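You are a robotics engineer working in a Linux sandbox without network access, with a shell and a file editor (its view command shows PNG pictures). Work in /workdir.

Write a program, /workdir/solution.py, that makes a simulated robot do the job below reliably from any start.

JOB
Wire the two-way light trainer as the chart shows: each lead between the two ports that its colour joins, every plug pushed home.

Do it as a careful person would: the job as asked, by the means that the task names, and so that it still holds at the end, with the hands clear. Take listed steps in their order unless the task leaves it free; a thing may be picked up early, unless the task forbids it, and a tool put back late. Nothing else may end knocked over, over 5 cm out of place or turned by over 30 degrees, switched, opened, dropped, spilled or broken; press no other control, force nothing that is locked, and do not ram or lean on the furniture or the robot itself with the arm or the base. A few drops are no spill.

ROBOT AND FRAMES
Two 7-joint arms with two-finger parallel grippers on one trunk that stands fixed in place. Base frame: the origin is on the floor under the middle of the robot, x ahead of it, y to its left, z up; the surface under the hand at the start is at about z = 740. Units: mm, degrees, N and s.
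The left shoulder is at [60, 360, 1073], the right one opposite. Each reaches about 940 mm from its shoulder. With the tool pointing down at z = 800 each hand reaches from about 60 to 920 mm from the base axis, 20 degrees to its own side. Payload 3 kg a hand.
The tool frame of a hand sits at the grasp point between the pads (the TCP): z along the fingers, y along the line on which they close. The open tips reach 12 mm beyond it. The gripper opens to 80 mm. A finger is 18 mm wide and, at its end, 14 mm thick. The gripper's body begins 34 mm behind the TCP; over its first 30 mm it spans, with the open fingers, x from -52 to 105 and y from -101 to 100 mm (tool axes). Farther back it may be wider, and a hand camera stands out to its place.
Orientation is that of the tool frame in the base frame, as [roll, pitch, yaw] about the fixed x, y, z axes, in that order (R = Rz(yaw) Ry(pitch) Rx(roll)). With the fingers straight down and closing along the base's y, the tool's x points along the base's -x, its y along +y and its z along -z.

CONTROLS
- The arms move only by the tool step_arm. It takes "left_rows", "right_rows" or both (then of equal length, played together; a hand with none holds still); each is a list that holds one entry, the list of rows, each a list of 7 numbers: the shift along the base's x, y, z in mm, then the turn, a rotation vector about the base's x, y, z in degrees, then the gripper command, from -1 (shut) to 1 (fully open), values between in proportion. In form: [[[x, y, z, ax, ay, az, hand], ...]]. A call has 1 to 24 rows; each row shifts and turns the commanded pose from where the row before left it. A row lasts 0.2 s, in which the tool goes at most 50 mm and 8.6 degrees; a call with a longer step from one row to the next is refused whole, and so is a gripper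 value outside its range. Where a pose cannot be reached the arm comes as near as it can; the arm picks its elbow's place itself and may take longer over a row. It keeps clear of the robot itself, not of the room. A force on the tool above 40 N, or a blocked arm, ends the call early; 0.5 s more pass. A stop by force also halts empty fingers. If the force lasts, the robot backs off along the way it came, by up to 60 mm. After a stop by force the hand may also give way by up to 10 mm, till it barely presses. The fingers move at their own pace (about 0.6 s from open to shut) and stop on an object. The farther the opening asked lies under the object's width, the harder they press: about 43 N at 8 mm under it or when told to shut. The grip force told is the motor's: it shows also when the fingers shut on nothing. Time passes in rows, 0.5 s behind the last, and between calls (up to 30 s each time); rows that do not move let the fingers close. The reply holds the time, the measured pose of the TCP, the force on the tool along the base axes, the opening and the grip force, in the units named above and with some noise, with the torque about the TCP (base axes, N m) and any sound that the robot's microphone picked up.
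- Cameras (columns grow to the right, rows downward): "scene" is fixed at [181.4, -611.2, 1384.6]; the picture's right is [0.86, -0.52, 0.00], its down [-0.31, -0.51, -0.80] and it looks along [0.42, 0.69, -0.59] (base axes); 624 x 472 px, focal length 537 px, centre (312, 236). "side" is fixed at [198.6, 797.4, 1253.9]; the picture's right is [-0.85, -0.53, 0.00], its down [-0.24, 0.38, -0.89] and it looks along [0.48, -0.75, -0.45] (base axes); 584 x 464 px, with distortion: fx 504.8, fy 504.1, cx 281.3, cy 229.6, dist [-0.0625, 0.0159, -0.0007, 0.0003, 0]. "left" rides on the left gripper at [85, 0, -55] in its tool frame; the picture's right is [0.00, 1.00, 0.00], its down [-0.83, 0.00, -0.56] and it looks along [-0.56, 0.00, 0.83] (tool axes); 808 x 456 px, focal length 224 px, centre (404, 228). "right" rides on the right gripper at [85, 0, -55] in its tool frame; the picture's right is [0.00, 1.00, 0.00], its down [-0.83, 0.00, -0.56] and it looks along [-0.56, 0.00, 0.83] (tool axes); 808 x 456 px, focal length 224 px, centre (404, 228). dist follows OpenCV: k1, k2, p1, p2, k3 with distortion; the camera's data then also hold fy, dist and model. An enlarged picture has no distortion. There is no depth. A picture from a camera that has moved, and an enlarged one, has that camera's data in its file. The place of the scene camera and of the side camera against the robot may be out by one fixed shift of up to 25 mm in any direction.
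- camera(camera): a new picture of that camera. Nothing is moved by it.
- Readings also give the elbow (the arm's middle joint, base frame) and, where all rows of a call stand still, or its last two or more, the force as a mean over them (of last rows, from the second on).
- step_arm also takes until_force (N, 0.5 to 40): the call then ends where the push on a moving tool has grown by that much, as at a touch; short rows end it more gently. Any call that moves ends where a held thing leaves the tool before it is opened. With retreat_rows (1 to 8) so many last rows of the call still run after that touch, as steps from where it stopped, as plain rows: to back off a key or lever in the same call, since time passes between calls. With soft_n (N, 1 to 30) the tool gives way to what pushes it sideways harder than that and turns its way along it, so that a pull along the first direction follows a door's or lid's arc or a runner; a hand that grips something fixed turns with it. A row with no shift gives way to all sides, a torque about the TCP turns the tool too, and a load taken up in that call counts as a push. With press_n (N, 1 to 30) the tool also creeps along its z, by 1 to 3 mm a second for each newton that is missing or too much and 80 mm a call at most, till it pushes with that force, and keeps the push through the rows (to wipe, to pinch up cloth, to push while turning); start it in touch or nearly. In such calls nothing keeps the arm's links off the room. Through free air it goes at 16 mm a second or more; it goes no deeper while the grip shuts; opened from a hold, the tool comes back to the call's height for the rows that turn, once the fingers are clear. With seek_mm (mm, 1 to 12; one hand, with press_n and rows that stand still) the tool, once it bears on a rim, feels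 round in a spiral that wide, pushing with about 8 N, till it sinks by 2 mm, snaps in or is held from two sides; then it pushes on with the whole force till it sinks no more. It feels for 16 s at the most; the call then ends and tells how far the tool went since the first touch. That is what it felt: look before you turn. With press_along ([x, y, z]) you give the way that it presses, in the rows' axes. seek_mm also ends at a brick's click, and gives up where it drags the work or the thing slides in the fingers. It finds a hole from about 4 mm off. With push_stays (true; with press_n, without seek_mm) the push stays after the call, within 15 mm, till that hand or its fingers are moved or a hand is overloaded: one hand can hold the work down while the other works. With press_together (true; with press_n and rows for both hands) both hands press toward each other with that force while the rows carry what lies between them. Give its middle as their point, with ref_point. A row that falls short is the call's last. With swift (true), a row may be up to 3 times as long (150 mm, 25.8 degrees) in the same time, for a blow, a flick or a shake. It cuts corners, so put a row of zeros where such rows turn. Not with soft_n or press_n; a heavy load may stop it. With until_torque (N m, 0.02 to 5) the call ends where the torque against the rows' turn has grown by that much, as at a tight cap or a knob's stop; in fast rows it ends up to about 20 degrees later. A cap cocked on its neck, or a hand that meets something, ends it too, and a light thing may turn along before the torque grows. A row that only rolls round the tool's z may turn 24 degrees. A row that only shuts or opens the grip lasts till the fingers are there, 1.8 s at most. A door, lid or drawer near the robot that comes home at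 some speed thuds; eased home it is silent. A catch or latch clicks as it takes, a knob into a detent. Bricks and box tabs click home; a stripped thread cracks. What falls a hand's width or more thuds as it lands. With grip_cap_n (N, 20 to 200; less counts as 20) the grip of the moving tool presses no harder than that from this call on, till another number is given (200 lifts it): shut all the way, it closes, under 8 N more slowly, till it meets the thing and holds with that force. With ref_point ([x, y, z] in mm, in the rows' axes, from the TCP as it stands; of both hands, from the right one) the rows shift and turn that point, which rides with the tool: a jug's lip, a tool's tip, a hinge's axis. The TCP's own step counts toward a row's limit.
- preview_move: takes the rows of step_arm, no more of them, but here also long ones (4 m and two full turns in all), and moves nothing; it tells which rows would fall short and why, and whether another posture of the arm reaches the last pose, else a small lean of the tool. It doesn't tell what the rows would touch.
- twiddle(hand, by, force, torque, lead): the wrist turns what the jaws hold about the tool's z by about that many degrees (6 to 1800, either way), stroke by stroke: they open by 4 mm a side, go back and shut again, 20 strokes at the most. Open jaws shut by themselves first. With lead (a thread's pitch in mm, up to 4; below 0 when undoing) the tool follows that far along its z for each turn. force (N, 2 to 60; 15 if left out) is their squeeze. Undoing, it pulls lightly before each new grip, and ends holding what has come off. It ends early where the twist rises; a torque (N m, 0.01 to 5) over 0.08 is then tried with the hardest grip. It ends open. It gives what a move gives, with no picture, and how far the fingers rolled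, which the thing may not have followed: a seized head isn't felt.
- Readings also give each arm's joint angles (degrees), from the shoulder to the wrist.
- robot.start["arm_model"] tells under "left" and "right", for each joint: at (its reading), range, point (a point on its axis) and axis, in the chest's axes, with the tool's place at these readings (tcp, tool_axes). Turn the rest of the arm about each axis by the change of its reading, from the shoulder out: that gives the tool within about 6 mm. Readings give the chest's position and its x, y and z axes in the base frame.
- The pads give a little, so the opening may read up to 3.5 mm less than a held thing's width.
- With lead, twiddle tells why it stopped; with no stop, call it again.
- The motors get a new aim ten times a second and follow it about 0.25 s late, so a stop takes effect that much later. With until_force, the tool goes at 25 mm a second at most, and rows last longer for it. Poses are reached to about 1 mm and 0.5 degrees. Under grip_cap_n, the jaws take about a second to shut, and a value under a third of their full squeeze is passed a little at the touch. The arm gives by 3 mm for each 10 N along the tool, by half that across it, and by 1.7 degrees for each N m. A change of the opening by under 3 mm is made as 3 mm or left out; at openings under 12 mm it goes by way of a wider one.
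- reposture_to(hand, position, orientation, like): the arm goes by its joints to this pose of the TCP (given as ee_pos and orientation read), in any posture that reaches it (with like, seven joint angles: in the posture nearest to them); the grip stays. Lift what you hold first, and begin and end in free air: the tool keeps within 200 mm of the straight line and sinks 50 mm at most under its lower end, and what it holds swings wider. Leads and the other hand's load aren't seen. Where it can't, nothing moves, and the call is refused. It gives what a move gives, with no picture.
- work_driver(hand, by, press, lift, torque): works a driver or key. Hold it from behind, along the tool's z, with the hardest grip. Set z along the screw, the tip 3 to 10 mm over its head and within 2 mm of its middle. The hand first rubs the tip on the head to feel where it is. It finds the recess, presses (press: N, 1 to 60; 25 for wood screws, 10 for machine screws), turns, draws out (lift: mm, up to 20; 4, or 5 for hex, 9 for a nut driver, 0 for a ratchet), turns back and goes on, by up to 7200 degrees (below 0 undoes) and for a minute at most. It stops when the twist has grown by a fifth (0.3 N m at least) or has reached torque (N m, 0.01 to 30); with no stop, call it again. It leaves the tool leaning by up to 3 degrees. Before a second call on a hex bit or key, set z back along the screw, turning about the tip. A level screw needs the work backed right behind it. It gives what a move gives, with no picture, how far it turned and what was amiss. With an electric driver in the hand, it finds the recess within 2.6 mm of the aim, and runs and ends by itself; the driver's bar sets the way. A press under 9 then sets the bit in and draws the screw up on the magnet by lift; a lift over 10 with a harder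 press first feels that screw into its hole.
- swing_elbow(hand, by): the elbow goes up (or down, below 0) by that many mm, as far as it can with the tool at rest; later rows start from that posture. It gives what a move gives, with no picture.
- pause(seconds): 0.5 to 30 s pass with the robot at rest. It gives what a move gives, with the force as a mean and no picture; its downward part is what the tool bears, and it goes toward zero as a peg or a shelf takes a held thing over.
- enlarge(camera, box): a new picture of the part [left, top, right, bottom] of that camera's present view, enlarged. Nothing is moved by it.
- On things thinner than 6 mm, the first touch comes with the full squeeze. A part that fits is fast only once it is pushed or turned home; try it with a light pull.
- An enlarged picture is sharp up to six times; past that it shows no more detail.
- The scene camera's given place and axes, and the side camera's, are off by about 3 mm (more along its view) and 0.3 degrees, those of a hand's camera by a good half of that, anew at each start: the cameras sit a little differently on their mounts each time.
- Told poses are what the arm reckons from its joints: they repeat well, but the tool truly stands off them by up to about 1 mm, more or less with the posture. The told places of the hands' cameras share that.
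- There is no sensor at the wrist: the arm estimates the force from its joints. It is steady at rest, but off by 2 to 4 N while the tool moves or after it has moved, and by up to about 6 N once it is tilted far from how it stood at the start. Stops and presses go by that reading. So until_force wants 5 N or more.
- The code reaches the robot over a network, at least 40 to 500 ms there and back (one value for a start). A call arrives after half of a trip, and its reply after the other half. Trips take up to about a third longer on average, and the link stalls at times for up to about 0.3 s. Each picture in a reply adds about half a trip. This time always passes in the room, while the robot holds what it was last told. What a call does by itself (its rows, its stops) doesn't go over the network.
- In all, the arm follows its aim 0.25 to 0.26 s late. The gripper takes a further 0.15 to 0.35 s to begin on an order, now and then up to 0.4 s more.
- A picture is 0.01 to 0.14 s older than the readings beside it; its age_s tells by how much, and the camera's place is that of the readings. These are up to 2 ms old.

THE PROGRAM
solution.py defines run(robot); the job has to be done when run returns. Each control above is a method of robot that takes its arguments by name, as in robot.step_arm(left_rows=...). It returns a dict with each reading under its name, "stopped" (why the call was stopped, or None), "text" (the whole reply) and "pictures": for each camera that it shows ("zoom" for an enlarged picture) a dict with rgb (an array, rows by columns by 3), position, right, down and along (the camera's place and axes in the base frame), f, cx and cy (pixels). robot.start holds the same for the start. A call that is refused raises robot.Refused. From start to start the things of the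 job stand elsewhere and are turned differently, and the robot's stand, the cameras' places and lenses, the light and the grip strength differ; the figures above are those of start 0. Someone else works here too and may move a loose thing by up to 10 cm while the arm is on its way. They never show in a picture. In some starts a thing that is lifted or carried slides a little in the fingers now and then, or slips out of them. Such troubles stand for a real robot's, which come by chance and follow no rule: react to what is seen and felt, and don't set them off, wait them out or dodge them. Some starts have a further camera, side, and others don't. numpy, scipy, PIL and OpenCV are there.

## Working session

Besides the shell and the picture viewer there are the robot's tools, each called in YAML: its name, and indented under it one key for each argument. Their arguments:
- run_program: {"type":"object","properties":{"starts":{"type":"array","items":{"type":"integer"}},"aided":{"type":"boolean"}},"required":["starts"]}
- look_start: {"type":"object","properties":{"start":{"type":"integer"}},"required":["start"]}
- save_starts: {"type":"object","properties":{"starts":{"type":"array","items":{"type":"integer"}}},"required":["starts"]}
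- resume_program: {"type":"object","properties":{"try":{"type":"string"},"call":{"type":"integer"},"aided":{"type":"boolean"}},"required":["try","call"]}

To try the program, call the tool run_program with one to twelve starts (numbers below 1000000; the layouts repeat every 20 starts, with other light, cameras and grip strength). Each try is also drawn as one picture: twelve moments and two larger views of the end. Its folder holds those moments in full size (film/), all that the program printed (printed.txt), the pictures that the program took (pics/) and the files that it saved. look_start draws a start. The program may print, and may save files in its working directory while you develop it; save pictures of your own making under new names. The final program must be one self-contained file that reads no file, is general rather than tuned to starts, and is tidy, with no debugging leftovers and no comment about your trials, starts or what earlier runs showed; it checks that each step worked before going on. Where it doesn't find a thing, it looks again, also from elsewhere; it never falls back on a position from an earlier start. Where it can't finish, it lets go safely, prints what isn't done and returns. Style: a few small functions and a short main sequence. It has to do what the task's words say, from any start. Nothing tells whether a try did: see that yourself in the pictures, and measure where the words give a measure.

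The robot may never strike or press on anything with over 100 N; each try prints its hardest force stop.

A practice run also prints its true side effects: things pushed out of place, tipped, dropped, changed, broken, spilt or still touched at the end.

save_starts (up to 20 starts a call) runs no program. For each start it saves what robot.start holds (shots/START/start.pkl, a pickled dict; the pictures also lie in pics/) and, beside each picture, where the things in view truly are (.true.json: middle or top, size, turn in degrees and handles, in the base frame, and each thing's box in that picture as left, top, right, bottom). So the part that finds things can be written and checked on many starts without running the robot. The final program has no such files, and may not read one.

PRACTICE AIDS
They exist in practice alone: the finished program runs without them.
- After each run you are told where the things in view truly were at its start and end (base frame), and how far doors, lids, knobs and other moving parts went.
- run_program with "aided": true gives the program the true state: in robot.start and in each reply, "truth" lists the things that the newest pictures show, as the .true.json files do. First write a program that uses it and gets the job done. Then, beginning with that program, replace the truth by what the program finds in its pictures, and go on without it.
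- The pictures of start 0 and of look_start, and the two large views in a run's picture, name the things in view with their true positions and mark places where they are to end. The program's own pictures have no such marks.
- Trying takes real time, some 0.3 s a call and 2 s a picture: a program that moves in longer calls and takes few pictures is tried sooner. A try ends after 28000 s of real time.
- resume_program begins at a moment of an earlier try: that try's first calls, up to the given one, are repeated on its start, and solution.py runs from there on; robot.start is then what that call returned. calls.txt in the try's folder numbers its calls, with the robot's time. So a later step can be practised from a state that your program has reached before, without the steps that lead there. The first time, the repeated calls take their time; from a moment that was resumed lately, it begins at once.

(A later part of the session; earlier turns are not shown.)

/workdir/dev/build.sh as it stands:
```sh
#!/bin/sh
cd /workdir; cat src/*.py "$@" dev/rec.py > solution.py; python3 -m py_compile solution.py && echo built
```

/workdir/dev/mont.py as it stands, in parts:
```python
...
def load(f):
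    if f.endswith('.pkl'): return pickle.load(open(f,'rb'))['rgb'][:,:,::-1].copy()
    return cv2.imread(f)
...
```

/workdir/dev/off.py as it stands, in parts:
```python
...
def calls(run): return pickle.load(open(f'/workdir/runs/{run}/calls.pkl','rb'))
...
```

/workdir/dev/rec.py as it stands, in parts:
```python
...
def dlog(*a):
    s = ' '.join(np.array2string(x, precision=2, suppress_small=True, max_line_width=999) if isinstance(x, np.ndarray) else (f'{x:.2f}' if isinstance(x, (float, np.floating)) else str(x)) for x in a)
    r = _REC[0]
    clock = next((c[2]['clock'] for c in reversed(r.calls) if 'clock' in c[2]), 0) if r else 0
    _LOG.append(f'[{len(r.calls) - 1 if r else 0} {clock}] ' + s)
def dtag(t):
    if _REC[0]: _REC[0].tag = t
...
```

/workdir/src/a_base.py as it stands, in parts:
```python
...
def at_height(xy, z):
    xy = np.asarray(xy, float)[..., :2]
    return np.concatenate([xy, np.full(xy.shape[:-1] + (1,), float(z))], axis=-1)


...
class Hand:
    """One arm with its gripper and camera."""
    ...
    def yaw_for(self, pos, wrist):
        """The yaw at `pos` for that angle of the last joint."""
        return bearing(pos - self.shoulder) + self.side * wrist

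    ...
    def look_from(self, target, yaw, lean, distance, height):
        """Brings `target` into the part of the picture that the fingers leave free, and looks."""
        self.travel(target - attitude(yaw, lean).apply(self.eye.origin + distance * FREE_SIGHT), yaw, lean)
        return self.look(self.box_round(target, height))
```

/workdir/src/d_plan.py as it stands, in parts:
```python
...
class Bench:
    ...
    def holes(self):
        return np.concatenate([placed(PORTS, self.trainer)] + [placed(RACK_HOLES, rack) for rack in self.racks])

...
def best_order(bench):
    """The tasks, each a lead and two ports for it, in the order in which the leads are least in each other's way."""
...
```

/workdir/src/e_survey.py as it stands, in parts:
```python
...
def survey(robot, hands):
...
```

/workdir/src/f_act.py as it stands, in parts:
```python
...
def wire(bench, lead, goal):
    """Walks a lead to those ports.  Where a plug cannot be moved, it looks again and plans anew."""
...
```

```bash
cd /workdir; cat dev/held.py dev/miss.py dev/off.py dev/show.py; python3 - <<'E'
import pickle
C=pickle.load(open('runs/027_start30/calls.pkl','rb'))
for i in range(370,382):
    print(i,C[i][0],C[i][3],C[i][2].get('stopped'))
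C=pickle.load(open('runs/027_start39/calls.pkl','rb'))
for t in C[228][2]['truth']: print(t)
E
```

```text
import sys,time,re; sys.path.insert(0,'/workdir/dev')
from off import *; from viz import *
from scipy.spatial.transform import Rotation as Rot
def mounts(run):
    m={}
    for l in open(f'/workdir/runs/{run}/log.txt'):
        k=re.match(r'\[.*?\] cal (\w+) \[(.*?)\] \[(.*?)\]',l)
        if k: m[k[1]]=(np.array(k[2].split(),float),np.array(k[3].split(),float))
    return m
def true_plug(truth,pos):
    P=[x for x in truth if x['name'].endswith('plug')]
    if not P: return None
    p=min(P,key=lambda x:np.linalg.norm(np.array(x['centre'])-pos)); c=np.array(p['centre'])
    if np.linalg.norm(c-pos)>70: return None
    L=[x for x in truth if x['name']==p['name'].replace('plug','lead')]
    ax=np.array([0,0,1.])
    if L:
        k=np.array(L[0]['corners']); k=k[np.argmin(np.linalg.norm(k-c,axis=1))]; ax=(k-c)/np.linalg.norm(k-c)
        h=np.linalg.norm(ax[:2])
        if h>0.03: t=np.radians(p['tilt']); ax=np.r_[ax[:2]/h*np.sin(t),np.cos(t)]
    return p['name'][:-5],c,ax,p['tilt']
def pose(st,h): return np.array(st[h+'_ee_pos']),Rot.from_euler('xyz',st[h+'_orientation'],degrees=True)
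def pairs(run):
    M=mounts(run); P=pics(run); z=np.mean([m[1][2] for m in M.values()])
    for a,b in zip(P,P[1:]):
        if a[2]=='first' and b[2]=='second': yield run,b[0],b[1],a,b,M[b[1]][0],z
# overlay estimates on miss pictures: miss.py run idx...
import sys; sys.path.insert(0,'/workdir/dev')
from held import *; from mont import mont
g=src(); g['dlog']=lambda *a:None; globals().update({k:v for k,v in g.items() if k[0]!='_' and k not in('pose',)})
class R: pass
def hand_of(run,name):
    C=calls(run); r=R(); r.start=dict(C[0][2]); r.start['pictures']={k:{**v,'rgb':np.zeros((456,808,3))} for k,v in r.start['pictures'].items()}
    h=Hand(r,name); h.mount=mounts(run)[name][0]; return h
if __name__=='__main__':
  ims=[]
  for a in sys.argv[1:]:
    if ':' in a: run,a=a.split(':'); P=pics(run); L=open(f'/workdir/runs/{run}/log.txt').read().splitlines()
    k=min(range(len(P)),key=lambda k:abs(P[k][0]-int(a))+999*(P[k][2]!='miss')); miss=P[k]; first=[p for p in P[:k] if p[2]=='first'][-1]; second=P[k-1]
    h=hand_of(run,miss[1]); z=np.mean([m[1][2] for m in mounts(run).values()])
    tip=[np.array(re.findall(r'\[(.*?)\]',l)[-1].split(),float) for l in L if re.match(r'\[%d .*fit'%second[0],l)][0]
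    pos,rot=pose(miss[5],miss[1]); guess=at_height(pos+rot.apply(tip),z)
    v=View(first[3],h.mount); port=v.on_level(measure_port(v,guess),z)
    for p in (first,second,miss):
        v=View(p[3],h.mount); o=h.own(v); im=p[3]['rgb'][:,:,::-1].copy(); c=(o.project(tip)).astype(int); x0,y0=c[0]-60,c[1]-50
        if p is first: y0=int(v.project(port)[1])-30
        im=cv2.resize(im[y0:y0+120,x0:x0+120],None,fx=4,fy=4,interpolation=cv2.INTER_CUBIC); f=lambda q:tuple(int(x) for x in (q-[x0,y0])*4)
        cv2.drawMarker(im,f(o.project(tip)),(0,0,255),cv2.MARKER_CROSS,14,1)
        for t in range(0,360,20): cv2.circle(im,f(v.project(port+7.5*heading(t))),1,(0,255,0),-1)
        cv2.drawMarker(im,f(v.project(port)),(0,255,0),cv2.MARKER_TILTED_CROSS,10,1)
        pos,rot=pose(p[5],p[1]); print(p[0],p[2],'cam in hand',rot.inv().apply(p[3]['position']-pos),rot.inv().apply(p[3]['right']),'port in hand',rot.inv().apply(port-pos),'tip',tip)
        ims.append(im)
    print('start cam',h.camera['position'],h.camera['right'],h.mount)
  mont(ims,6,270,out='/workdir/tmp/a.jpg',gamma=.7)
import pickle,glob,cv2,numpy as np,sys,os
np.set_printoptions(precision=2,suppress=True,linewidth=200)
def src(*names):
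    g={'dlog':print,'dtag':lambda t:None}
    for n in names or sorted(glob.glob('/workdir/src/*.py')): exec(compile(open(n).read(),n,'exec'),g)
    return g
def calls(run): return pickle.load(open(f'/workdir/runs/{run}/calls.pkl','rb'))
def pics(run,tag=None):
    """(index, hand, tag, picture, reply, last move reply)"""
    out=[]; last=None
    files=sorted((f for f in glob.glob(f'/workdir/runs/{run}/pics/*.png') if not os.path.basename(f).startswith('000_')),key=lambda f:int(os.path.basename(f).split('_')[0]))
    C=calls(run); idx=[i for i,c in enumerate(C) if c[0] in('camera','enlarge')]; files=dict(zip(idx[::-1],files[::-1]))
    for i,(name,k,r,t) in enumerate(C):
        if 'left_ee_pos' in r and name not in('camera','enlarge'): last=r
        if name in('camera','enlarge') and (tag is None or t.startswith(tag)):
            c,p=next(iter(r['pictures'].items())); p=dict(p)
            f=files[i]; assert f.endswith(c+'.png')
            if not os.path.exists(f): continue
            p['rgb']=cv2.imread(f)[:,:,::-1].copy()
            out.append((i,k['camera'],t,p,r,last))
    return out
# show.py cols width run:tag@index|index ...  (nearest picture to that call)
import sys; sys.path.insert(0,'/workdir/dev')
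from off import *; from mont import mont
if os.path.exists('/workdir/tmp/a.jpg'): os.remove('/workdir/tmp/a.jpg')
ims=[]; cache={}
for a in sys.argv[3:]:
    if ':' in a: run,a=a.split(':')
    P=cache.setdefault(run,None) or pics(run); cache[run]=P
    t,i=a.split('@') if '@' in a else (None,a)
    p=min([p for p in P if t in(None,p[2])] or P,key=lambda p:abs(p[0]-int(i)))
    im=p[3]['rgb'][:,:,::-1].copy(); cv2.putText(im,f'{run[4:]} {p[0]} {p[2]}',(4,22),0,.8,(0,255,255),2); ims.append(im)
mont(ims,int(sys.argv[1]),int(sys.argv[2]),out='/workdir/tmp/a.jpg',gamma=.7)
370 enlarge pre None
371 step_arm grasp None
372 camera open None
373 step_arm open None
374 step_arm pull None
375 step_arm carry stopped in row 3 (right hand): the held thing left the tool; the commanded pose is now the measured one
376 step_arm release None
377 step_arm release None
378 step_arm release None
379 step_arm release None
380 camera after None
381 step_arm after None
{'name': 'red lead', 'centre': [536.0, 183.0, 838.0], 'corners': [[526.0, 267.0, 800.0], [524.0, 124.0, 833.0], [540.0, 122.0, 853.0], [528.0, 266.0, 814.0]], 'top_z': 857.0}
{'name': 'red plug', 'centre': [525.0, 268.0, 773.0], 'size': [12.0, 12.0, 58.0], 'yaw': -90.0, 'tilt': 4, 'foot_top_z': [744.0, 803.0]}
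{'name': 'red plug', 'centre': [523.0, 138.0, 773.0], 'size': [12.0, 12.0, 58.0], 'yaw': -100.0, 'tilt': 4, 'foot_top_z': [744.0, 803.0]}
{'name': 'green lead', 'centre': [641.0, 6.0, 830.0], 'corners': [[623.0, 44.0, 856.0], [624.0, -49.0, 811.0], [663.0, -25.0, 813.0], [643.0, 47.0, 841.0]], 'top_z': 857.0}
{'name': 'green plug', 'centre': [628.0, -3.0, 791.0], 'size': [12.0, 12.0, 58.0], 'yaw': 139.0, 'tilt': 0, 'foot_top_z': [762.0, 820.0]}
{'name': 'green plug', 'centre': [602.0, -52.0, 796.0], 'size': [12.0, 12.0, 58.0], 'yaw': -25.0, 'tilt': 58, 'foot_top_z': [774.0, 819.0]}
{'name': 'black lead', 'centre': [589.0, -181.0, 845.0], 'corners': [[528.0, -157.0, 838.0], [529.0, -163.0, 832.0], [618.0, -211.0, 847.0], [641.0, -154.0, 818.0]], 'top_z': 864.0}
{'name': 'black plug', 'centre': [531.0, -163.0, 791.0], 'size': [12.0, 12.0, 58.0], 'yaw': 133.0, 'tilt': 0, 'foot_top_z': [762.0, 820.0]}
{'name': 'black plug', 'centre': [640.0, -154.0, 791.0], 'size': [12.0, 12.0, 58.0], 'yaw': -106.0, 'tilt': 0, 'foot_top_z': [762.0, 820.0]}
{'name': 'brown lead', 'centre': [781.0, 204.0, 850.0], 'corners': [[779.0, 269.0, 809.0], [779.0, 139.0, 809.0], [779.0, 139.0, 814.0], [779.0, 269.0, 814.0]], 'top_z': 881.0}
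{'name': 'brown plug', 'centre': [779.0, 269.0, 773.0], 'size': [12.0, 12.0, 58.0], 'yaw': -89.0, 'tilt': 0, 'foot_top_z': [744.0, 802.0]}
{'name': 'brown plug', 'centre': [779.0, 139.0, 773.0], 'size': [12.0, 12.0, 58.0], 'yaw': -92.0, 'tilt': 0, 'foot_top_z': [744.0, 802.0]}
{'name': 'blue lead', 'centre': [560.0, -70.0, 854.0], 'corners': [[516.0, -84.0, 845.0], [515.0, -102.0, 869.0], [631.0, -43.0, 836.0], [631.0, -42.0, 818.0]], 'top_z': 883.0}
{'name': 'blue plug', 'centre': [523.0, -68.0, 791.0], 'size': [12.0, 12.0, 58.0], 'yaw': 26.0, 'tilt': 0, 'foot_top_z': [762.0, 820.0]}
{'name': 'blue plug', 'centre': [631.0, -42.0, 791.0], 'size': [12.0, 12.0, 58.0], 'yaw': -158.0, 'tilt': 0, 'foot_top_z': [762.0, 820.0]}
{'name': 'orange lead', 'centre': [602.0, -373.0, 836.0], 'corners': [[607.0, -457.0, 809.0], [608.0, -458.0, 800.0], [612.0, -310.0, 843.0], [604.0, -311.0, 853.0]], 'top_z': 855.0}
```

```bash
cd /workdir && cp -r src old/src_028 && cat > dev/e14.py <<'E'

# ---- dev: deliberate drops, with search views
class _Dropped(Exception): pass
def run(robot):
    import pickle
    global carry
    hands = [Hand(robot, 'left'), Hand(robot, 'right')]
    bench = survey(robot, hands)
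    rng = np.random.default_rng(int(abs(bench.trainer[0]) * 1000))
    real, data = carry, []
    def dropping(plug, poses):
        if rng.random() > 0.3:
            return real(plug, poses)
        k = int(np.clip(rng.uniform(-0.1, 1.1), 0, 1) * (len(poses) - 1)) + 1
        real(plug, poses[:k]); dlog('note', 'DROP', k, len(poses), plug.hand.pos)
        raise _Dropped(plug.hand, plug.hand.pos, plug.hand.yaw)
    carry = dropping
    for lead, goal in best_order(bench):
        try:
            wire(bench, lead, goal)
        except _Dropped as d:
            hand, spot, yaw = d.args
            anchor, = lead.holes
            target = at_height((spot + bench.holes[anchor]) / 2, 780)
            first = len(robot.calls)
            dtag('search')
            for wrist, lean in ((70, -15), (10, -15), (-50, -15), (-110, -10), (-170, 0), (-45, 20)):
                view = hand.look_from(target, hand.yaw_for(target, wrist), lean, 300, 300)
            data.append(dict(calls=(first, len(robot.calls)), hand=hand.name, spot=spot, yaw=yaw, lead=bench.leads.index(lead),
                             mount={h.name: h.mount for h in hands}, white={h.name: h.white for h in hands}, camera={h.name: h.camera for h in hands},
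                             T=bench.trainer, racks=bench.racks, chart=bench.chart, face=bench.face,
                             leads=[(sorted(l.ports), sorted(l.holes), l.colour) for l in bench.leads]))
            pickle.dump(data, open('drops.pkl', 'wb'))
            if len(data) == 5: break
        except Snagged:
            dlog('note', 'snagged'); break
    print(len(data), 'drops')
E
dev/build.sh dev/e14.py
```

```text
built
```

run_program:
  starts: [0,1,2,3,4,5,6,7,9,11,13,15]
  aided: true

```text
start 0: the program ran to its end; ended at 916 s after 412 calls; force stops 0; side effects: none; picture: runs/029_start0/film.png
truly, at the start (base frame, mm): red lead middle [524.0, 354.0, 850.0]; red plug middle [524.0, 419.0, 773.0], turned -90.0 degrees; red plug middle [524.0, 289.0, 773.0], turned -90.0 degrees; green lead middle [609.0, 354.0, 850.0]; green plug middle [609.0, 419.0, 773.0], turned -90.0 degrees; green plug middle [609.0, 289.0, 773.0], turned -90.0 degrees; black lead middle [694.0, 354.0, 850.0]; black plug middle [694.0, 419.0, 773.0], turned -90.0 degrees; black plug middle [694.0, 289.0, 773.0], turned -90.0 degrees; brown lead middle [779.0, 354.0, 850.0]; brown plug middle [779.0, 419.0, 773.0], turned -90.0 degrees; brown plug middle [779.0, 289.0, 773.0], turned -90.0 degrees; blue lead middle [524.0, -246.0, 850.0]; blue plug middle [524.0, -181.0, 773.0], turned -90.0 degrees; blue plug middle [524.0, -311.0, 773.0], turned -90.0 degrees; orange lead middle [609.0, -246.0, 850.0]
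truly, at the end (base frame, mm): red lead middle [521.0, 352.0, 850.0]; red plug middle [523.0, 419.0, 773.0], turned -93.0 degrees; red plug middle [524.0, 289.0, 773.0], turned -87.0 degrees; green lead middle [666.0, 104.0, 859.0]; green plug middle [671.0, 121.0, 791.0], turned 160.0 degrees; green plug middle [657.0, 46.0, 791.0], turned -58.0 degrees; black lead middle [553.0, 99.0, 840.0]; black plug middle [566.0, 158.0, 791.0], turned 27.0 degrees; black plug middle [525.0, 13.0, 791.0], turned -82.0 degrees; brown lead middle [714.0, 264.0, 828.0]; brown plug middle [685.0, 310.0, 771.0], turned -21.0 degrees; brown plug middle [778.0, 288.0, 773.0], turned -2.0 degrees; blue lead middle [581.0, 52.0, 819.0]; blue plug middle [663.0, 82.0, 791.0], turned -86.0 degrees; blue plug middle [485.0, 48.0, 757.0], turned 172.0 degrees; orange lead middle [580.0, -128.0, 814.0]
4 drops

start 1: the program ran to its end; ended at 837 s after 350 calls; force stops 0; side effects: none; picture: runs/029_start1/film.png
truly, at the start (base frame, mm): red lead middle [424.0, 154.0, 850.0]; red plug middle [424.0, 219.0, 773.0], turned -90.0 degrees; red plug middle [424.0, 89.0, 773.0], turned -90.0 degrees; green lead middle [509.0, 154.0, 850.0]; green plug middle [509.0, 219.0, 773.0], turned -90.0 degrees; green plug middle [509.0, 89.0, 773.0], turned -90.0 degrees; black lead middle [594.0, 154.0, 850.0]; black plug middle [594.0, 219.0, 773.0], turned -90.0 degrees; black plug middle [594.0, 89.0, 773.0], turned -90.0 degrees; brown lead middle [679.0, 154.0, 850.0]; brown plug middle [679.0, 219.0, 773.0], turned -90.0 degrees; brown plug middle [679.0, 89.0, 773.0], turned -90.0 degrees; blue lead middle [424.0, -446.0, 850.0]; blue plug middle [424.0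, -381.0, 773.0], turned -90.0 degrees; blue plug middle [424.0, -511.0, 773.0], turned -90.0 degrees; orange lead middle [509.0, -446.0, 850.0]
truly, at the end (base frame, mm): red lead middle [492.0, 107.0, 823.0]; red plug middle [516.0, 58.0, 757.0], turned 142.0 degrees; red plug middle [425.0, 90.0, 773.0], turned -164.0 degrees; green lead middle [492.0, 10.0, 835.0]; green plug middle [536.0, -57.0, 791.0], turned 149.0 degrees; green plug middle [412.0, 6.0, 786.0], turned 125.0 degrees; black lead middle [633.0, 161.0, 811.0]; black plug middle [610.0, 263.0, 751.0], turned -132.0 degrees; black plug middle [595.0, 90.0, 773.0], turned -113.0 degrees; brown lead middle [541.0, 72.0, 812.0]; brown plug middle [545.0, 14.0, 791.0], turned 20.0 degrees; brown plug middle [452.0, 62.0, 780.0], turned 149.0 degrees; blue lead middle [362.0, -377.0, 746.0]; blue plug middle [423.0, -380.0, 773.0], turned 177.0 degrees; blue plug middle [355.0, -374.0, 612.0], turned -174.0 degrees; orange lead middle [500.0, -440.0, 848.0]
5 drops

start 2: the program ran to its end; ended at 1017 s after 417 calls; force stops 0; side effects: none; picture: runs/029_start2/film.png
truly, at the start (base frame, mm): red lead middle [524.0, 354.0, 850.0]; red plug middle [524.0, 419.0, 773.0], turned -90.0 degrees; red plug middle [524.0, 289.0, 773.0], turned -90.0 degrees; green lead middle [609.0, 354.0, 850.0]; green plug middle [609.0, 419.0, 773.0], turned -90.0 degrees; green plug middle [609.0, 289.0, 773.0], turned -90.0 degrees; black lead middle [694.0, 354.0, 850.0]; black plug middle [694.0, 419.0, 773.0], turned -90.0 degrees; black plug middle [694.0, 289.0, 773.0], turned -90.0 degrees; brown lead middle [779.0, 354.0, 850.0]; brown plug middle [779.0, 419.0,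 773.0], turned -90.0 degrees; brown plug middle [779.0, 289.0, 773.0], turned -90.0 degrees; blue lead middle [524.0, -246.0, 850.0]; blue plug middle [524.0, -181.0, 773.0], turned -90.0 degrees; blue plug middle [524.0, -311.0, 773.0], turned -90.0 degrees; orange lead middle [609.0, -246.0, 850.0]
truly, at the end (base frame, mm): red lead middle [537.0, 131.0, 864.0]; red plug middle [534.0, 148.0, 791.0], turned 81.0 degrees; red plug middle [524.0, 76.0, 791.0], turned -80.0 degrees; green lead middle [627.0, 114.0, 844.0]; green plug middle [641.0, 118.0, 791.0], turned 74.0 degrees; green plug middle [631.0, 43.0, 791.0], turned -123.0 degrees; black lead middle [687.0, 331.0, 836.0]; black plug middle [694.0, 418.0, 773.0], turned -90.0 degrees; black plug middle [695.0, 290.0, 773.0], turned -88.0 degrees; brown lead middle [725.0, 179.0, 789.0]; brown plug middle [650.0, 189.0, 791.0], turned -4.0 degrees; brown plug middle [798.0, 251.0, 758.0], turned 32.0 degrees; blue lead middle [529.0, -91.0, 789.0]; blue plug middle [622.0, -152.0, 746.0], turned 81.0 degrees; blue plug middle [512.0, -19.0, 791.0], turned 120.0 degrees; orange lead middle [461.0, -102.0, 753.0]
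3 drops

start 3: the program ran to its end; ended at 335 s after 153 calls; force stops 0; side effects: none; picture: runs/029_start3/film.png
truly, at the start (base frame, mm): red lead middle [574.0, 254.0, 850.0]; red plug middle [574.0, 319.0, 773.0], turned -90.0 degrees; red plug middle [574.0, 189.0, 773.0], turned -90.0 degrees; green lead middle [659.0, 254.0, 850.0]; green plug middle [659.0, 319.0, 773.0], turned -90.0 degrees; green plug middle [659.0, 189.0, 773.0], turned -90.0 degrees; black lead middle [744.0, 254.0, 850.0]; black plug middle [744.0, 319.0, 773.0], turned -90.0 degrees; black plug middle [744.0, 189.0, 773.0], turned -90.0 degrees; brown lead middle [829.0, 254.0, 850.0]; brown plug middle [829.0, 319.0, 773.0], turned -90.0 degrees; brown plug middle [829.0, 189.0, 773.0], turned -90.0 degrees; blue lead middle [574.0, -346.0, 850.0]; blue plug middle [574.0, -281.0, 773.0], turned -90.0 degrees; blue plug middle [574.0, -411.0, 773.0], turned -90.0 degrees; orange lead middle [659.0, -346.0, 850.0]
truly, at the end (base frame, mm): red lead middle [577.0, 247.0, 849.0]; red plug middle [574.0, 319.0, 773.0], turned -91.0 degrees; red plug middle [574.0, 188.0, 773.0], turned -91.0 degrees; green lead middle [665.0, 260.0, 821.0]; green plug middle [744.0, 301.0, 769.0], turned -104.0 degrees; green plug middle [659.0, 190.0, 773.0], turned -116.0 degrees; black lead middle [722.0, 251.0, 816.0]; black plug middle [641.0, 244.0, 768.0], turned -37.0 degrees; black plug middle [744.0, 190.0, 773.0], turned -59.0 degrees; brown lead middle [850.0, 260.0, 815.0]; brown plug middle [780.0, 302.0, 770.0], turned -66.0 degrees; brown plug middle [830.0, 190.0, 773.0], turned -80.0 degrees; blue lead middle [582.0, -352.0, 820.0]; blue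 plug middle [575.0, -282.0, 773.0], turned -93.0 degrees; blue plug middle [523.0, -390.0, 752.0], turned -103.0 degrees; orange lead middle [658.0, -340.0, 850.0]
5 drops

start 4: the program ran to its end; ended at 618 s after 243 calls; force stops 0; side effects: none; picture: runs/029_start4/film.png
truly, at the start (base frame, mm): red lead middle [424.0, 254.0, 850.0]; red plug middle [424.0, 319.0, 773.0], turned -90.0 degrees; red plug middle [424.0, 189.0, 773.0], turned -90.0 degrees; green lead middle [509.0, 254.0, 850.0]; green plug middle [509.0, 319.0, 773.0], turned -90.0 degrees; green plug middle [509.0, 189.0, 773.0], turned -90.0 degrees; black lead middle [594.0, 254.0, 850.0]; black plug middle [594.0, 319.0, 773.0], turned -90.0 degrees; black plug middle [594.0, 189.0, 773.0], turned -90.0 degrees; brown lead middle [679.0, 254.0, 850.0]; brown plug middle [679.0, 319.0, 773.0], turned -90.0 degrees; brown plug middle [679.0, 189.0, 773.0], turned -90.0 degrees; blue lead middle [424.0, -346.0, 850.0]; blue plug middle [424.0, -281.0, 773.0], turned -90.0 degrees; blue plug middle [424.0, -411.0, 773.0], turned -90.0 degrees; orange lead middle [509.0, -346.0, 850.0]
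truly, at the end (base frame, mm): red lead middle [433.0, 239.0, 842.0]; red plug middle [424.0, 318.0, 773.0], turned -92.0 degrees; red plug middle [423.0, 190.0, 773.0], turned -89.0 degrees; green lead middle [511.0, 83.0, 820.0]; green plug middle [597.0, 46.0, 791.0], turned 160.0 degrees; green plug middle [486.0, 165.0, 770.0], turned 146.0 degrees; black lead middle [553.0, 201.0, 807.0]; black plug middle [510.0, 299.0, 768.0], turned -11.0 degrees; black plug middle [593.0, 190.0, 773.0], turned -39.0 degrees; brown lead middle [679.0, 249.0, 850.0]; brown plug middle [679.0, 319.0, 773.0], turned -90.0 degrees; brown plug middle [679.0, 188.0, 773.0], turned -90.0 degrees; blue lead middle [364.0, -287.0, 756.0]; blue plug middle [423.0, -280.0, 773.0], turned -165.0 degrees; blue plug middle [354.0, -286.0, 625.0], turned -167.0 degrees; orange lead middle [499.0, -132.0, 863.0]
5 drops

start 5: the program ran to its end; ended at 601 s after 271 calls; force stops 0; side effects: none; picture: runs/029_start5/film.png
truly, at the start (base frame, mm): red lead middle [574.0, 204.0, 850.0]; red plug middle [574.0, 269.0, 773.0], turned -90.0 degrees; red plug middle [574.0, 139.0, 773.0], turned -90.0 degrees; green lead middle [659.0, 204.0, 850.0]; green plug middle [659.0, 269.0, 773.0], turned -90.0 degrees; green plug middle [659.0, 139.0, 773.0], turned -90.0 degrees; black lead middle [744.0, 204.0, 850.0]; black plug middle [744.0, 269.0, 773.0], turned -90.0 degrees; black plug middle [744.0, 139.0, 773.0], turned -90.0 degrees; brown lead middle [829.0, 204.0, 850.0]; brown plug middle [829.0, 269.0, 773.0], turned -90.0 degrees; brown plug middle [829.0, 139.0, 773.0], turned -90.0 degrees; blue lead middle [574.0, -396.0, 850.0]; blue plug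 middle [574.0, -331.0, 773.0], turned -90.0 degrees; blue plug middle [574.0, -461.0, 773.0], turned -90.0 degrees; orange lead middle [659.0, -396.0, 850.0]
truly, at the end (base frame, mm): red lead middle [574.0, 204.0, 850.0]; red plug middle [574.0, 269.0, 773.0], turned -90.0 degrees; red plug middle [574.0, 139.0, 773.0], turned -90.0 degrees; green lead middle [633.0, 65.0, 818.0]; green plug middle [546.0, 20.0, 757.0], turned 69.0 degrees; green plug middle [659.0, 138.0, 773.0], turned 63.0 degrees; black lead middle [630.0, -156.0, 861.0]; black plug middle [696.0, -173.0, 791.0], turned 32.0 degrees; black plug middle [586.0, -165.0, 791.0], turned -167.0 degrees; brown lead middle [714.0, 125.0, 812.0]; brown plug middle [712.0, 51.0, 791.0], turned 57.0 degrees; brown plug middle [643.0, 143.0, 771.0], turned 59.0 degrees; blue lead middle [611.0, -404.0, 814.0]; blue plug middle [575.0, -332.0, 773.0], turned -80.0 degrees; blue plug middle [590.0, -500.0, 751.0], turned -53.0 degrees; orange lead middle [656.0, -389.0, 849.0]
5 drops

start 6: the program ran to its end; ended at 1677 s after 846 calls; force stops 10, the hardest at 40 N; side effects: none; picture: runs/029_start6/film.png
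truly, at the start (base frame, mm): red lead middle [574.0, 354.0, 850.0]; red plug middle [574.0, 419.0, 773.0], turned -90.0 degrees; red plug middle [574.0, 289.0, 773.0], turned -90.0 degrees; green lead middle [659.0, 354.0, 850.0]; green plug middle [659.0, 419.0, 773.0], turned -90.0 degrees; green plug middle [659.0, 289.0, 773.0], turned -90.0 degrees; black lead middle [744.0, 354.0, 850.0]; black plug middle [744.0, 419.0, 773.0], turned -90.0 degrees; black plug middle [744.0, 289.0, 773.0], turned -90.0 degrees; brown lead middle [829.0, 354.0, 850.0]; brown plug middle [829.0, 419.0, 773.0], turned -90.0 degrees; brown plug middle [829.0, 289.0, 773.0], turned -90.0 degrees; blue lead middle [574.0, -246.0, 850.0]; blue plug middle [574.0, -181.0, 773.0], turned -90.0 degrees; blue plug middle [574.0, -311.0, 773.0], turned -90.0 degrees; orange lead middle [659.0, -246.0, 850.0]
truly, at the end (base frame, mm): red lead middle [563.0, 101.0, 848.0]; red plug middle [577.0, 106.0, 791.0], turned 78.0 degrees; red plug middle [577.0, 35.0, 791.0], turned -94.0 degrees; green lead middle [675.0, 82.0, 852.0]; green plug middle [687.0, 90.0, 791.0], turned 79.0 degrees; green plug middle [686.0, 14.0, 791.0], turned -110.0 degrees; black lead middle [706.0, 233.0, 808.0]; black plug middle [688.0, 162.0, 791.0], turned 50.0 degrees; black plug middle [730.0, 220.0, 749.0], turned 59.0 degrees; brown lead middle [822.0, 335.0, 840.0]; brown plug middle [828.0, 419.0, 773.0], turned -90.0 degrees; brown plug middle [830.0, 288.0, 773.0], turned -84.0 degrees; blue lead middle [508.0, -219.0, 798.0]; blue plug middle [573.0, -181.0, 773.0], turned -135.0 degrees; blue plug middle [502.0, -318.0, 746.0], turned -142.0 degrees; orange lead middle [547.0, -217.0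, 809.0]
LAMP L - UPSTAIRS COM: the plug had to go back
LAMP L - UPSTAIRS COM: the fingers did not shut on the plug
LAMP L - UPSTAIRS COM: the fingers did not shut on the plug
LAMP L - UPSTAIRS COM: the fingers did not shut on the plug
LAMP L - UPSTAIRS COM: the fingers did not shut on the plug
4 drops

start 7: the program ran to its end; ended at 1270 s after 510 calls; force stops 1, the hardest at 40 N; side effects: none; picture: runs/029_start7/film.png
truly, at the start (base frame, mm): red lead middle [474.0, 204.0, 850.0]; red plug middle [474.0, 269.0, 773.0], turned -90.0 degrees; red plug middle [474.0, 139.0, 773.0], turned -90.0 degrees; green lead middle [559.0, 204.0, 850.0]; green plug middle [559.0, 269.0, 773.0], turned -90.0 degrees; green plug middle [559.0, 139.0, 773.0], turned -90.0 degrees; black lead middle [644.0, 204.0, 850.0]; black plug middle [644.0, 269.0, 773.0], turned -90.0 degrees; black plug middle [644.0, 139.0, 773.0], turned -90.0 degrees; brown lead middle [729.0, 204.0, 850.0]; brown plug middle [729.0, 269.0, 773.0], turned -90.0 degrees; brown plug middle [729.0, 139.0, 773.0], turned -90.0 degrees; blue lead middle [474.0, -396.0, 850.0]; blue plug middle [474.0, -331.0, 773.0], turned -90.0 degrees; blue plug middle [474.0, -461.0, 773.0], turned -90.0 degrees; orange lead middle [559.0, -396.0, 850.0]
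truly, at the end (base frame, mm): red lead middle [524.0, 7.0, 836.0]; red plug middle [539.0, 16.0, 791.0], turned 29.0 degrees; red plug middle [523.0, -54.0, 791.0], turned 59.0 degrees; green lead middle [658.0, -46.0, 854.0]; green plug middle [643.0, -24.0, 791.0], turned 142.0 degrees; green plug middle [626.0, -98.0, 791.0], turned -95.0 degrees; black lead middle [574.0, -139.0, 832.0]; black plug middle [632.0, -168.0, 786.0], turned -18.0 degrees; black plug middle [502.0, -148.0, 791.0], turned -110.0 degrees; brown lead middle [736.0, 213.0, 819.0]; brown plug middle [672.0, 262.0, 768.0], turned -76.0 degrees; brown plug middle [730.0, 140.0, 773.0], turned -110.0 degrees; blue lead middle [617.0, -31.0, 860.0]; blue plug middle [634.0, -63.0, 791.0], turned -99.0 degrees; blue plug middle [651.0, 11.0, 792.0], turned -30.0 degrees; orange lead middle [515.0, -171.0, 850.0]
FUSE OUT - METER IN: the hand did not get to the plug
3 drops

start 9: the program ran to its end; ended at 1029 s after 456 calls; force stops 0; side effects: black lead a on the floor; black lead b on the floor; picture: runs/029_start9/film.png
truly, at the start (base frame, mm): red lead middle [474.0, 354.0, 850.0]; red plug middle [474.0, 419.0, 773.0], turned -90.0 degrees; red plug middle [474.0, 289.0, 773.0], turned -90.0 degrees; green lead middle [559.0, 354.0, 850.0]; green plug middle [559.0, 419.0, 773.0], turned -90.0 degrees; green plug middle [559.0, 289.0, 773.0], turned -90.0 degrees; black lead middle [644.0, 354.0, 850.0]; black plug middle [644.0, 419.0, 773.0], turned -90.0 degrees; black plug middle [644.0, 289.0, 773.0], turned -90.0 degrees; brown lead middle [729.0, 354.0, 850.0]; brown plug middle [729.0, 419.0, 773.0], turned -90.0 degrees; brown plug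 middle [729.0, 289.0, 773.0], turned -90.0 degrees; blue lead middle [474.0, -246.0, 850.0]; blue plug middle [474.0, -181.0, 773.0], turned -90.0 degrees; blue plug middle [474.0, -311.0, 773.0], turned -90.0 degrees; orange lead middle [559.0, -246.0, 850.0]
truly, at the end (base frame, mm): red lead middle [492.0, 369.0, 811.0]; red plug middle [443.0, 452.0, 749.0], turned -109.0 degrees; red plug middle [474.0, 290.0, 773.0], turned -84.0 degrees; green lead middle [593.0, 98.0, 862.0]; green plug middle [588.0, 132.0, 791.0], turned 157.0 degrees; green plug middle [592.0, 56.0, 791.0], turned -13.0 degrees; black lead middle [244.0, 356.0, 6.0]; black plug middle [307.0, 406.0, 6.0], turned 47.0 degrees; black plug middle [205.0, 221.0, 6.0], turned 176.0 degrees; brown lead middle [673.0, 219.0, 811.0]; brown plug middle [584.0, 204.0, 791.0], turned 38.0 degrees; brown plug middle [747.0, 294.0, 768.0], turned -1.0 degrees; blue lead middle [493.0, -100.0, 789.0]; blue plug middle [575.0, -147.0, 746.0], turned 92.0 degrees; blue plug middle [486.0, -25.0, 791.0], turned 92.0 degrees; orange lead middle [508.0, -42.0, 848.0]
5 drops

start 11: the program ran to its end; ended at 1335 s after 549 calls; force stops 0; side effects: none; picture: runs/029_start11/film.png
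truly, at the start (base frame, mm): red lead middle [474.0, 254.0, 850.0]; red plug middle [474.0, 319.0, 773.0], turned -90.0 degrees; red plug middle [474.0, 189.0, 773.0], turned -90.0 degrees; green lead middle [559.0, 254.0, 850.0]; green plug middle [559.0, 319.0, 773.0], turned -90.0 degrees; green plug middle [559.0, 189.0, 773.0], turned -90.0 degrees; black lead middle [644.0, 254.0, 850.0]; black plug middle [644.0, 319.0, 773.0], turned -90.0 degrees; black plug middle [644.0, 189.0, 773.0], turned -90.0 degrees; brown lead middle [729.0, 254.0, 850.0]; brown plug middle [729.0, 319.0, 773.0], turned -90.0 degrees; brown plug middle [729.0, 189.0, 773.0], turned -90.0 degrees; blue lead middle [474.0, -346.0, 850.0]; blue plug middle [474.0, -281.0, 773.0], turned -90.0 degrees; blue plug middle [474.0, -411.0, 773.0], turned -90.0 degrees; orange lead middle [559.0, -346.0, 850.0]
truly, at the end (base frame, mm): red lead middle [483.0, 230.0, 835.0]; red plug middle [475.0, 318.0, 773.0], turned -95.0 degrees; red plug middle [473.0, 188.0, 773.0], turned -108.0 degrees; green lead middle [523.0, 53.0, 803.0]; green plug middle [614.0, 46.0, 791.0], turned 128.0 degrees; green plug middle [433.0, -7.0, 746.0], turned 159.0 degrees; black lead middle [569.0, 115.0, 824.0]; black plug middle [506.0, 69.0, 791.0], turned 38.0 degrees; black plug middle [600.0, 76.0, 786.0], turned 8.0 degrees; brown lead middle [545.0, 122.0, 847.0]; brown plug middle [619.0, 118.0, 795.0], turned 35.0 degrees; brown plug middle [508.0, 109.0, 791.0], turned -144.0 degrees; blue lead middle [613.0, 81.0, 801.0]; blue plug middle [612.0, 7.0, 791.0], turned -79.0 degrees; blue plug middle [564.0, 91.0, 789.0], turned -175.0 degrees; orange lead middle [507.0, -103.0, 846.0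]
LAMP L - UPSTAIRS COM: the plug had to go back
LAMP L - UPSTAIRS COM: the fingers did not shut on the plug
LAMP L - UPSTAIRS COM: the fingers did not shut on the plug
LAMP L - UPSTAIRS COM: the fingers did not shut on the plug
LAMP L - UPSTAIRS COM: the fingers did not shut on the plug
3 drops

start 13: the program ran to its end; ended at 635 s after 266 calls; force stops 0; side effects: none; picture: runs/029_start13/film.png
truly, at the start (base frame, mm): red lead middle [474.0, 354.0, 850.0]; red plug middle [474.0, 419.0, 773.0], turned -90.0 degrees; red plug middle [474.0, 289.0, 773.0], turned -90.0 degrees; green lead middle [559.0, 354.0, 850.0]; green plug middle [559.0, 419.0, 773.0], turned -90.0 degrees; green plug middle [559.0, 289.0, 773.0], turned -90.0 degrees; black lead middle [644.0, 354.0, 850.0]; black plug middle [644.0, 419.0, 773.0], turned -90.0 degrees; black plug middle [644.0, 289.0, 773.0], turned -90.0 degrees; brown lead middle [729.0, 354.0, 850.0]; brown plug middle [729.0, 419.0, 773.0], turned -90.0 degrees; brown plug middle [729.0, 289.0, 773.0], turned -90.0 degrees; blue lead middle [474.0, -246.0, 850.0]; blue plug middle [474.0, -181.0, 773.0], turned -90.0 degrees; blue plug middle [474.0, -311.0, 773.0], turned -90.0 degrees; orange lead middle [559.0, -246.0, 850.0]
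truly, at the end (base frame, mm): red lead middle [472.0, 352.0, 849.0]; red plug middle [474.0, 419.0, 773.0], turned -92.0 degrees; red plug middle [474.0, 289.0, 773.0], turned -88.0 degrees; green lead middle [567.0, 150.0, 810.0]; green plug middle [605.0, 120.0, 791.0], turned 82.0 degrees; green plug middle [563.0, 72.0, 786.0], turned -137.0 degrees; black lead middle [631.0, 335.0, 840.0]; black plug middle [643.0, 418.0, 773.0], turned -89.0 degrees; black plug middle [645.0, 288.0, 773.0], turned -81.0 degrees; brown lead middle [729.0, 354.0, 850.0]; brown plug middle [729.0, 419.0, 773.0], turned -90.0 degrees; brown plug middle [729.0, 289.0, 773.0], turned -90.0 degrees; blue lead middle [525.0, -77.0, 831.0]; blue plug middle [583.0, -38.0, 786.0], turned 153.0 degrees; blue plug middle [478.0, -18.0, 791.0], turned 123.0 degrees; orange lead middle [512.0, -162.0, 823.0]
5 drops

start 15: the program ran to its end; ended at 1216 s after 546 calls; force stops 0; side effects: none; picture: runs/029_start15/film.png
truly, at the start (base frame, mm): red lead middle [574.0, 254.0, 850.0]; red plug middle [574.0, 319.0, 773.0], turned -90.0 degrees; red plug middle [574.0, 189.0, 773.0], turned -90.0 degrees; green lead middle [659.0, 254.0, 850.0]; green plug middle [659.0, 319.0, 773.0], turned -90.0 degrees; green plug middle [659.0, 189.0, 773.0], turned -90.0 degrees; black lead middle [744.0, 254.0, 850.0]; black plug middle [744.0, 319.0, 773.0], turned -90.0 degrees; black plug middle [744.0, 189.0, 773.0], turned -90.0 degrees; brown lead middle [829.0, 254.0, 850.0]; brown plug middle [829.0, 319.0, 773.0], turned -90.0 degrees; brown plug middle [829.0, 189.0, 773.0], turned -90.0 degrees; blue lead middle [574.0, -346.0, 850.0]; blue plug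 middle [574.0, -281.0, 773.0], turned -90.0 degrees; blue plug middle [574.0, -411.0, 773.0], turned -90.0 degrees; orange lead middle [659.0, -346.0, 850.0]
truly, at the end (base frame, mm): red lead middle [563.0, 67.0, 806.0]; red plug middle [639.0, 28.0, 791.0], turned 88.0 degrees; red plug middle [485.0, 93.0, 721.0], turned 26.0 degrees; green lead middle [732.0, -11.0, 844.0]; green plug middle [760.0, -50.0, 791.0], turned 172.0 degrees; green plug middle [750.0, 25.0, 791.0], turned -32.0 degrees; black lead middle [700.0, -116.0, 853.0]; black plug middle [769.0, -126.0, 791.0], turned -47.0 degrees; black plug middle [660.0, -139.0, 791.0], turned -86.0 degrees; brown lead middle [746.0, 168.0, 814.0]; brown plug middle [741.0, 97.0, 791.0], turned 73.0 degrees; brown plug middle [736.0, 149.0, 756.0], turned 86.0 degrees; blue lead middle [761.0, 39.0, 828.0]; blue plug middle [755.0, -14.0, 791.0], turned -81.0 degrees; blue plug middle [746.0, 61.0, 791.0], turned 6.0 degrees; orange lead middle [694.0, -250.0, 823.0]
4 drops
```

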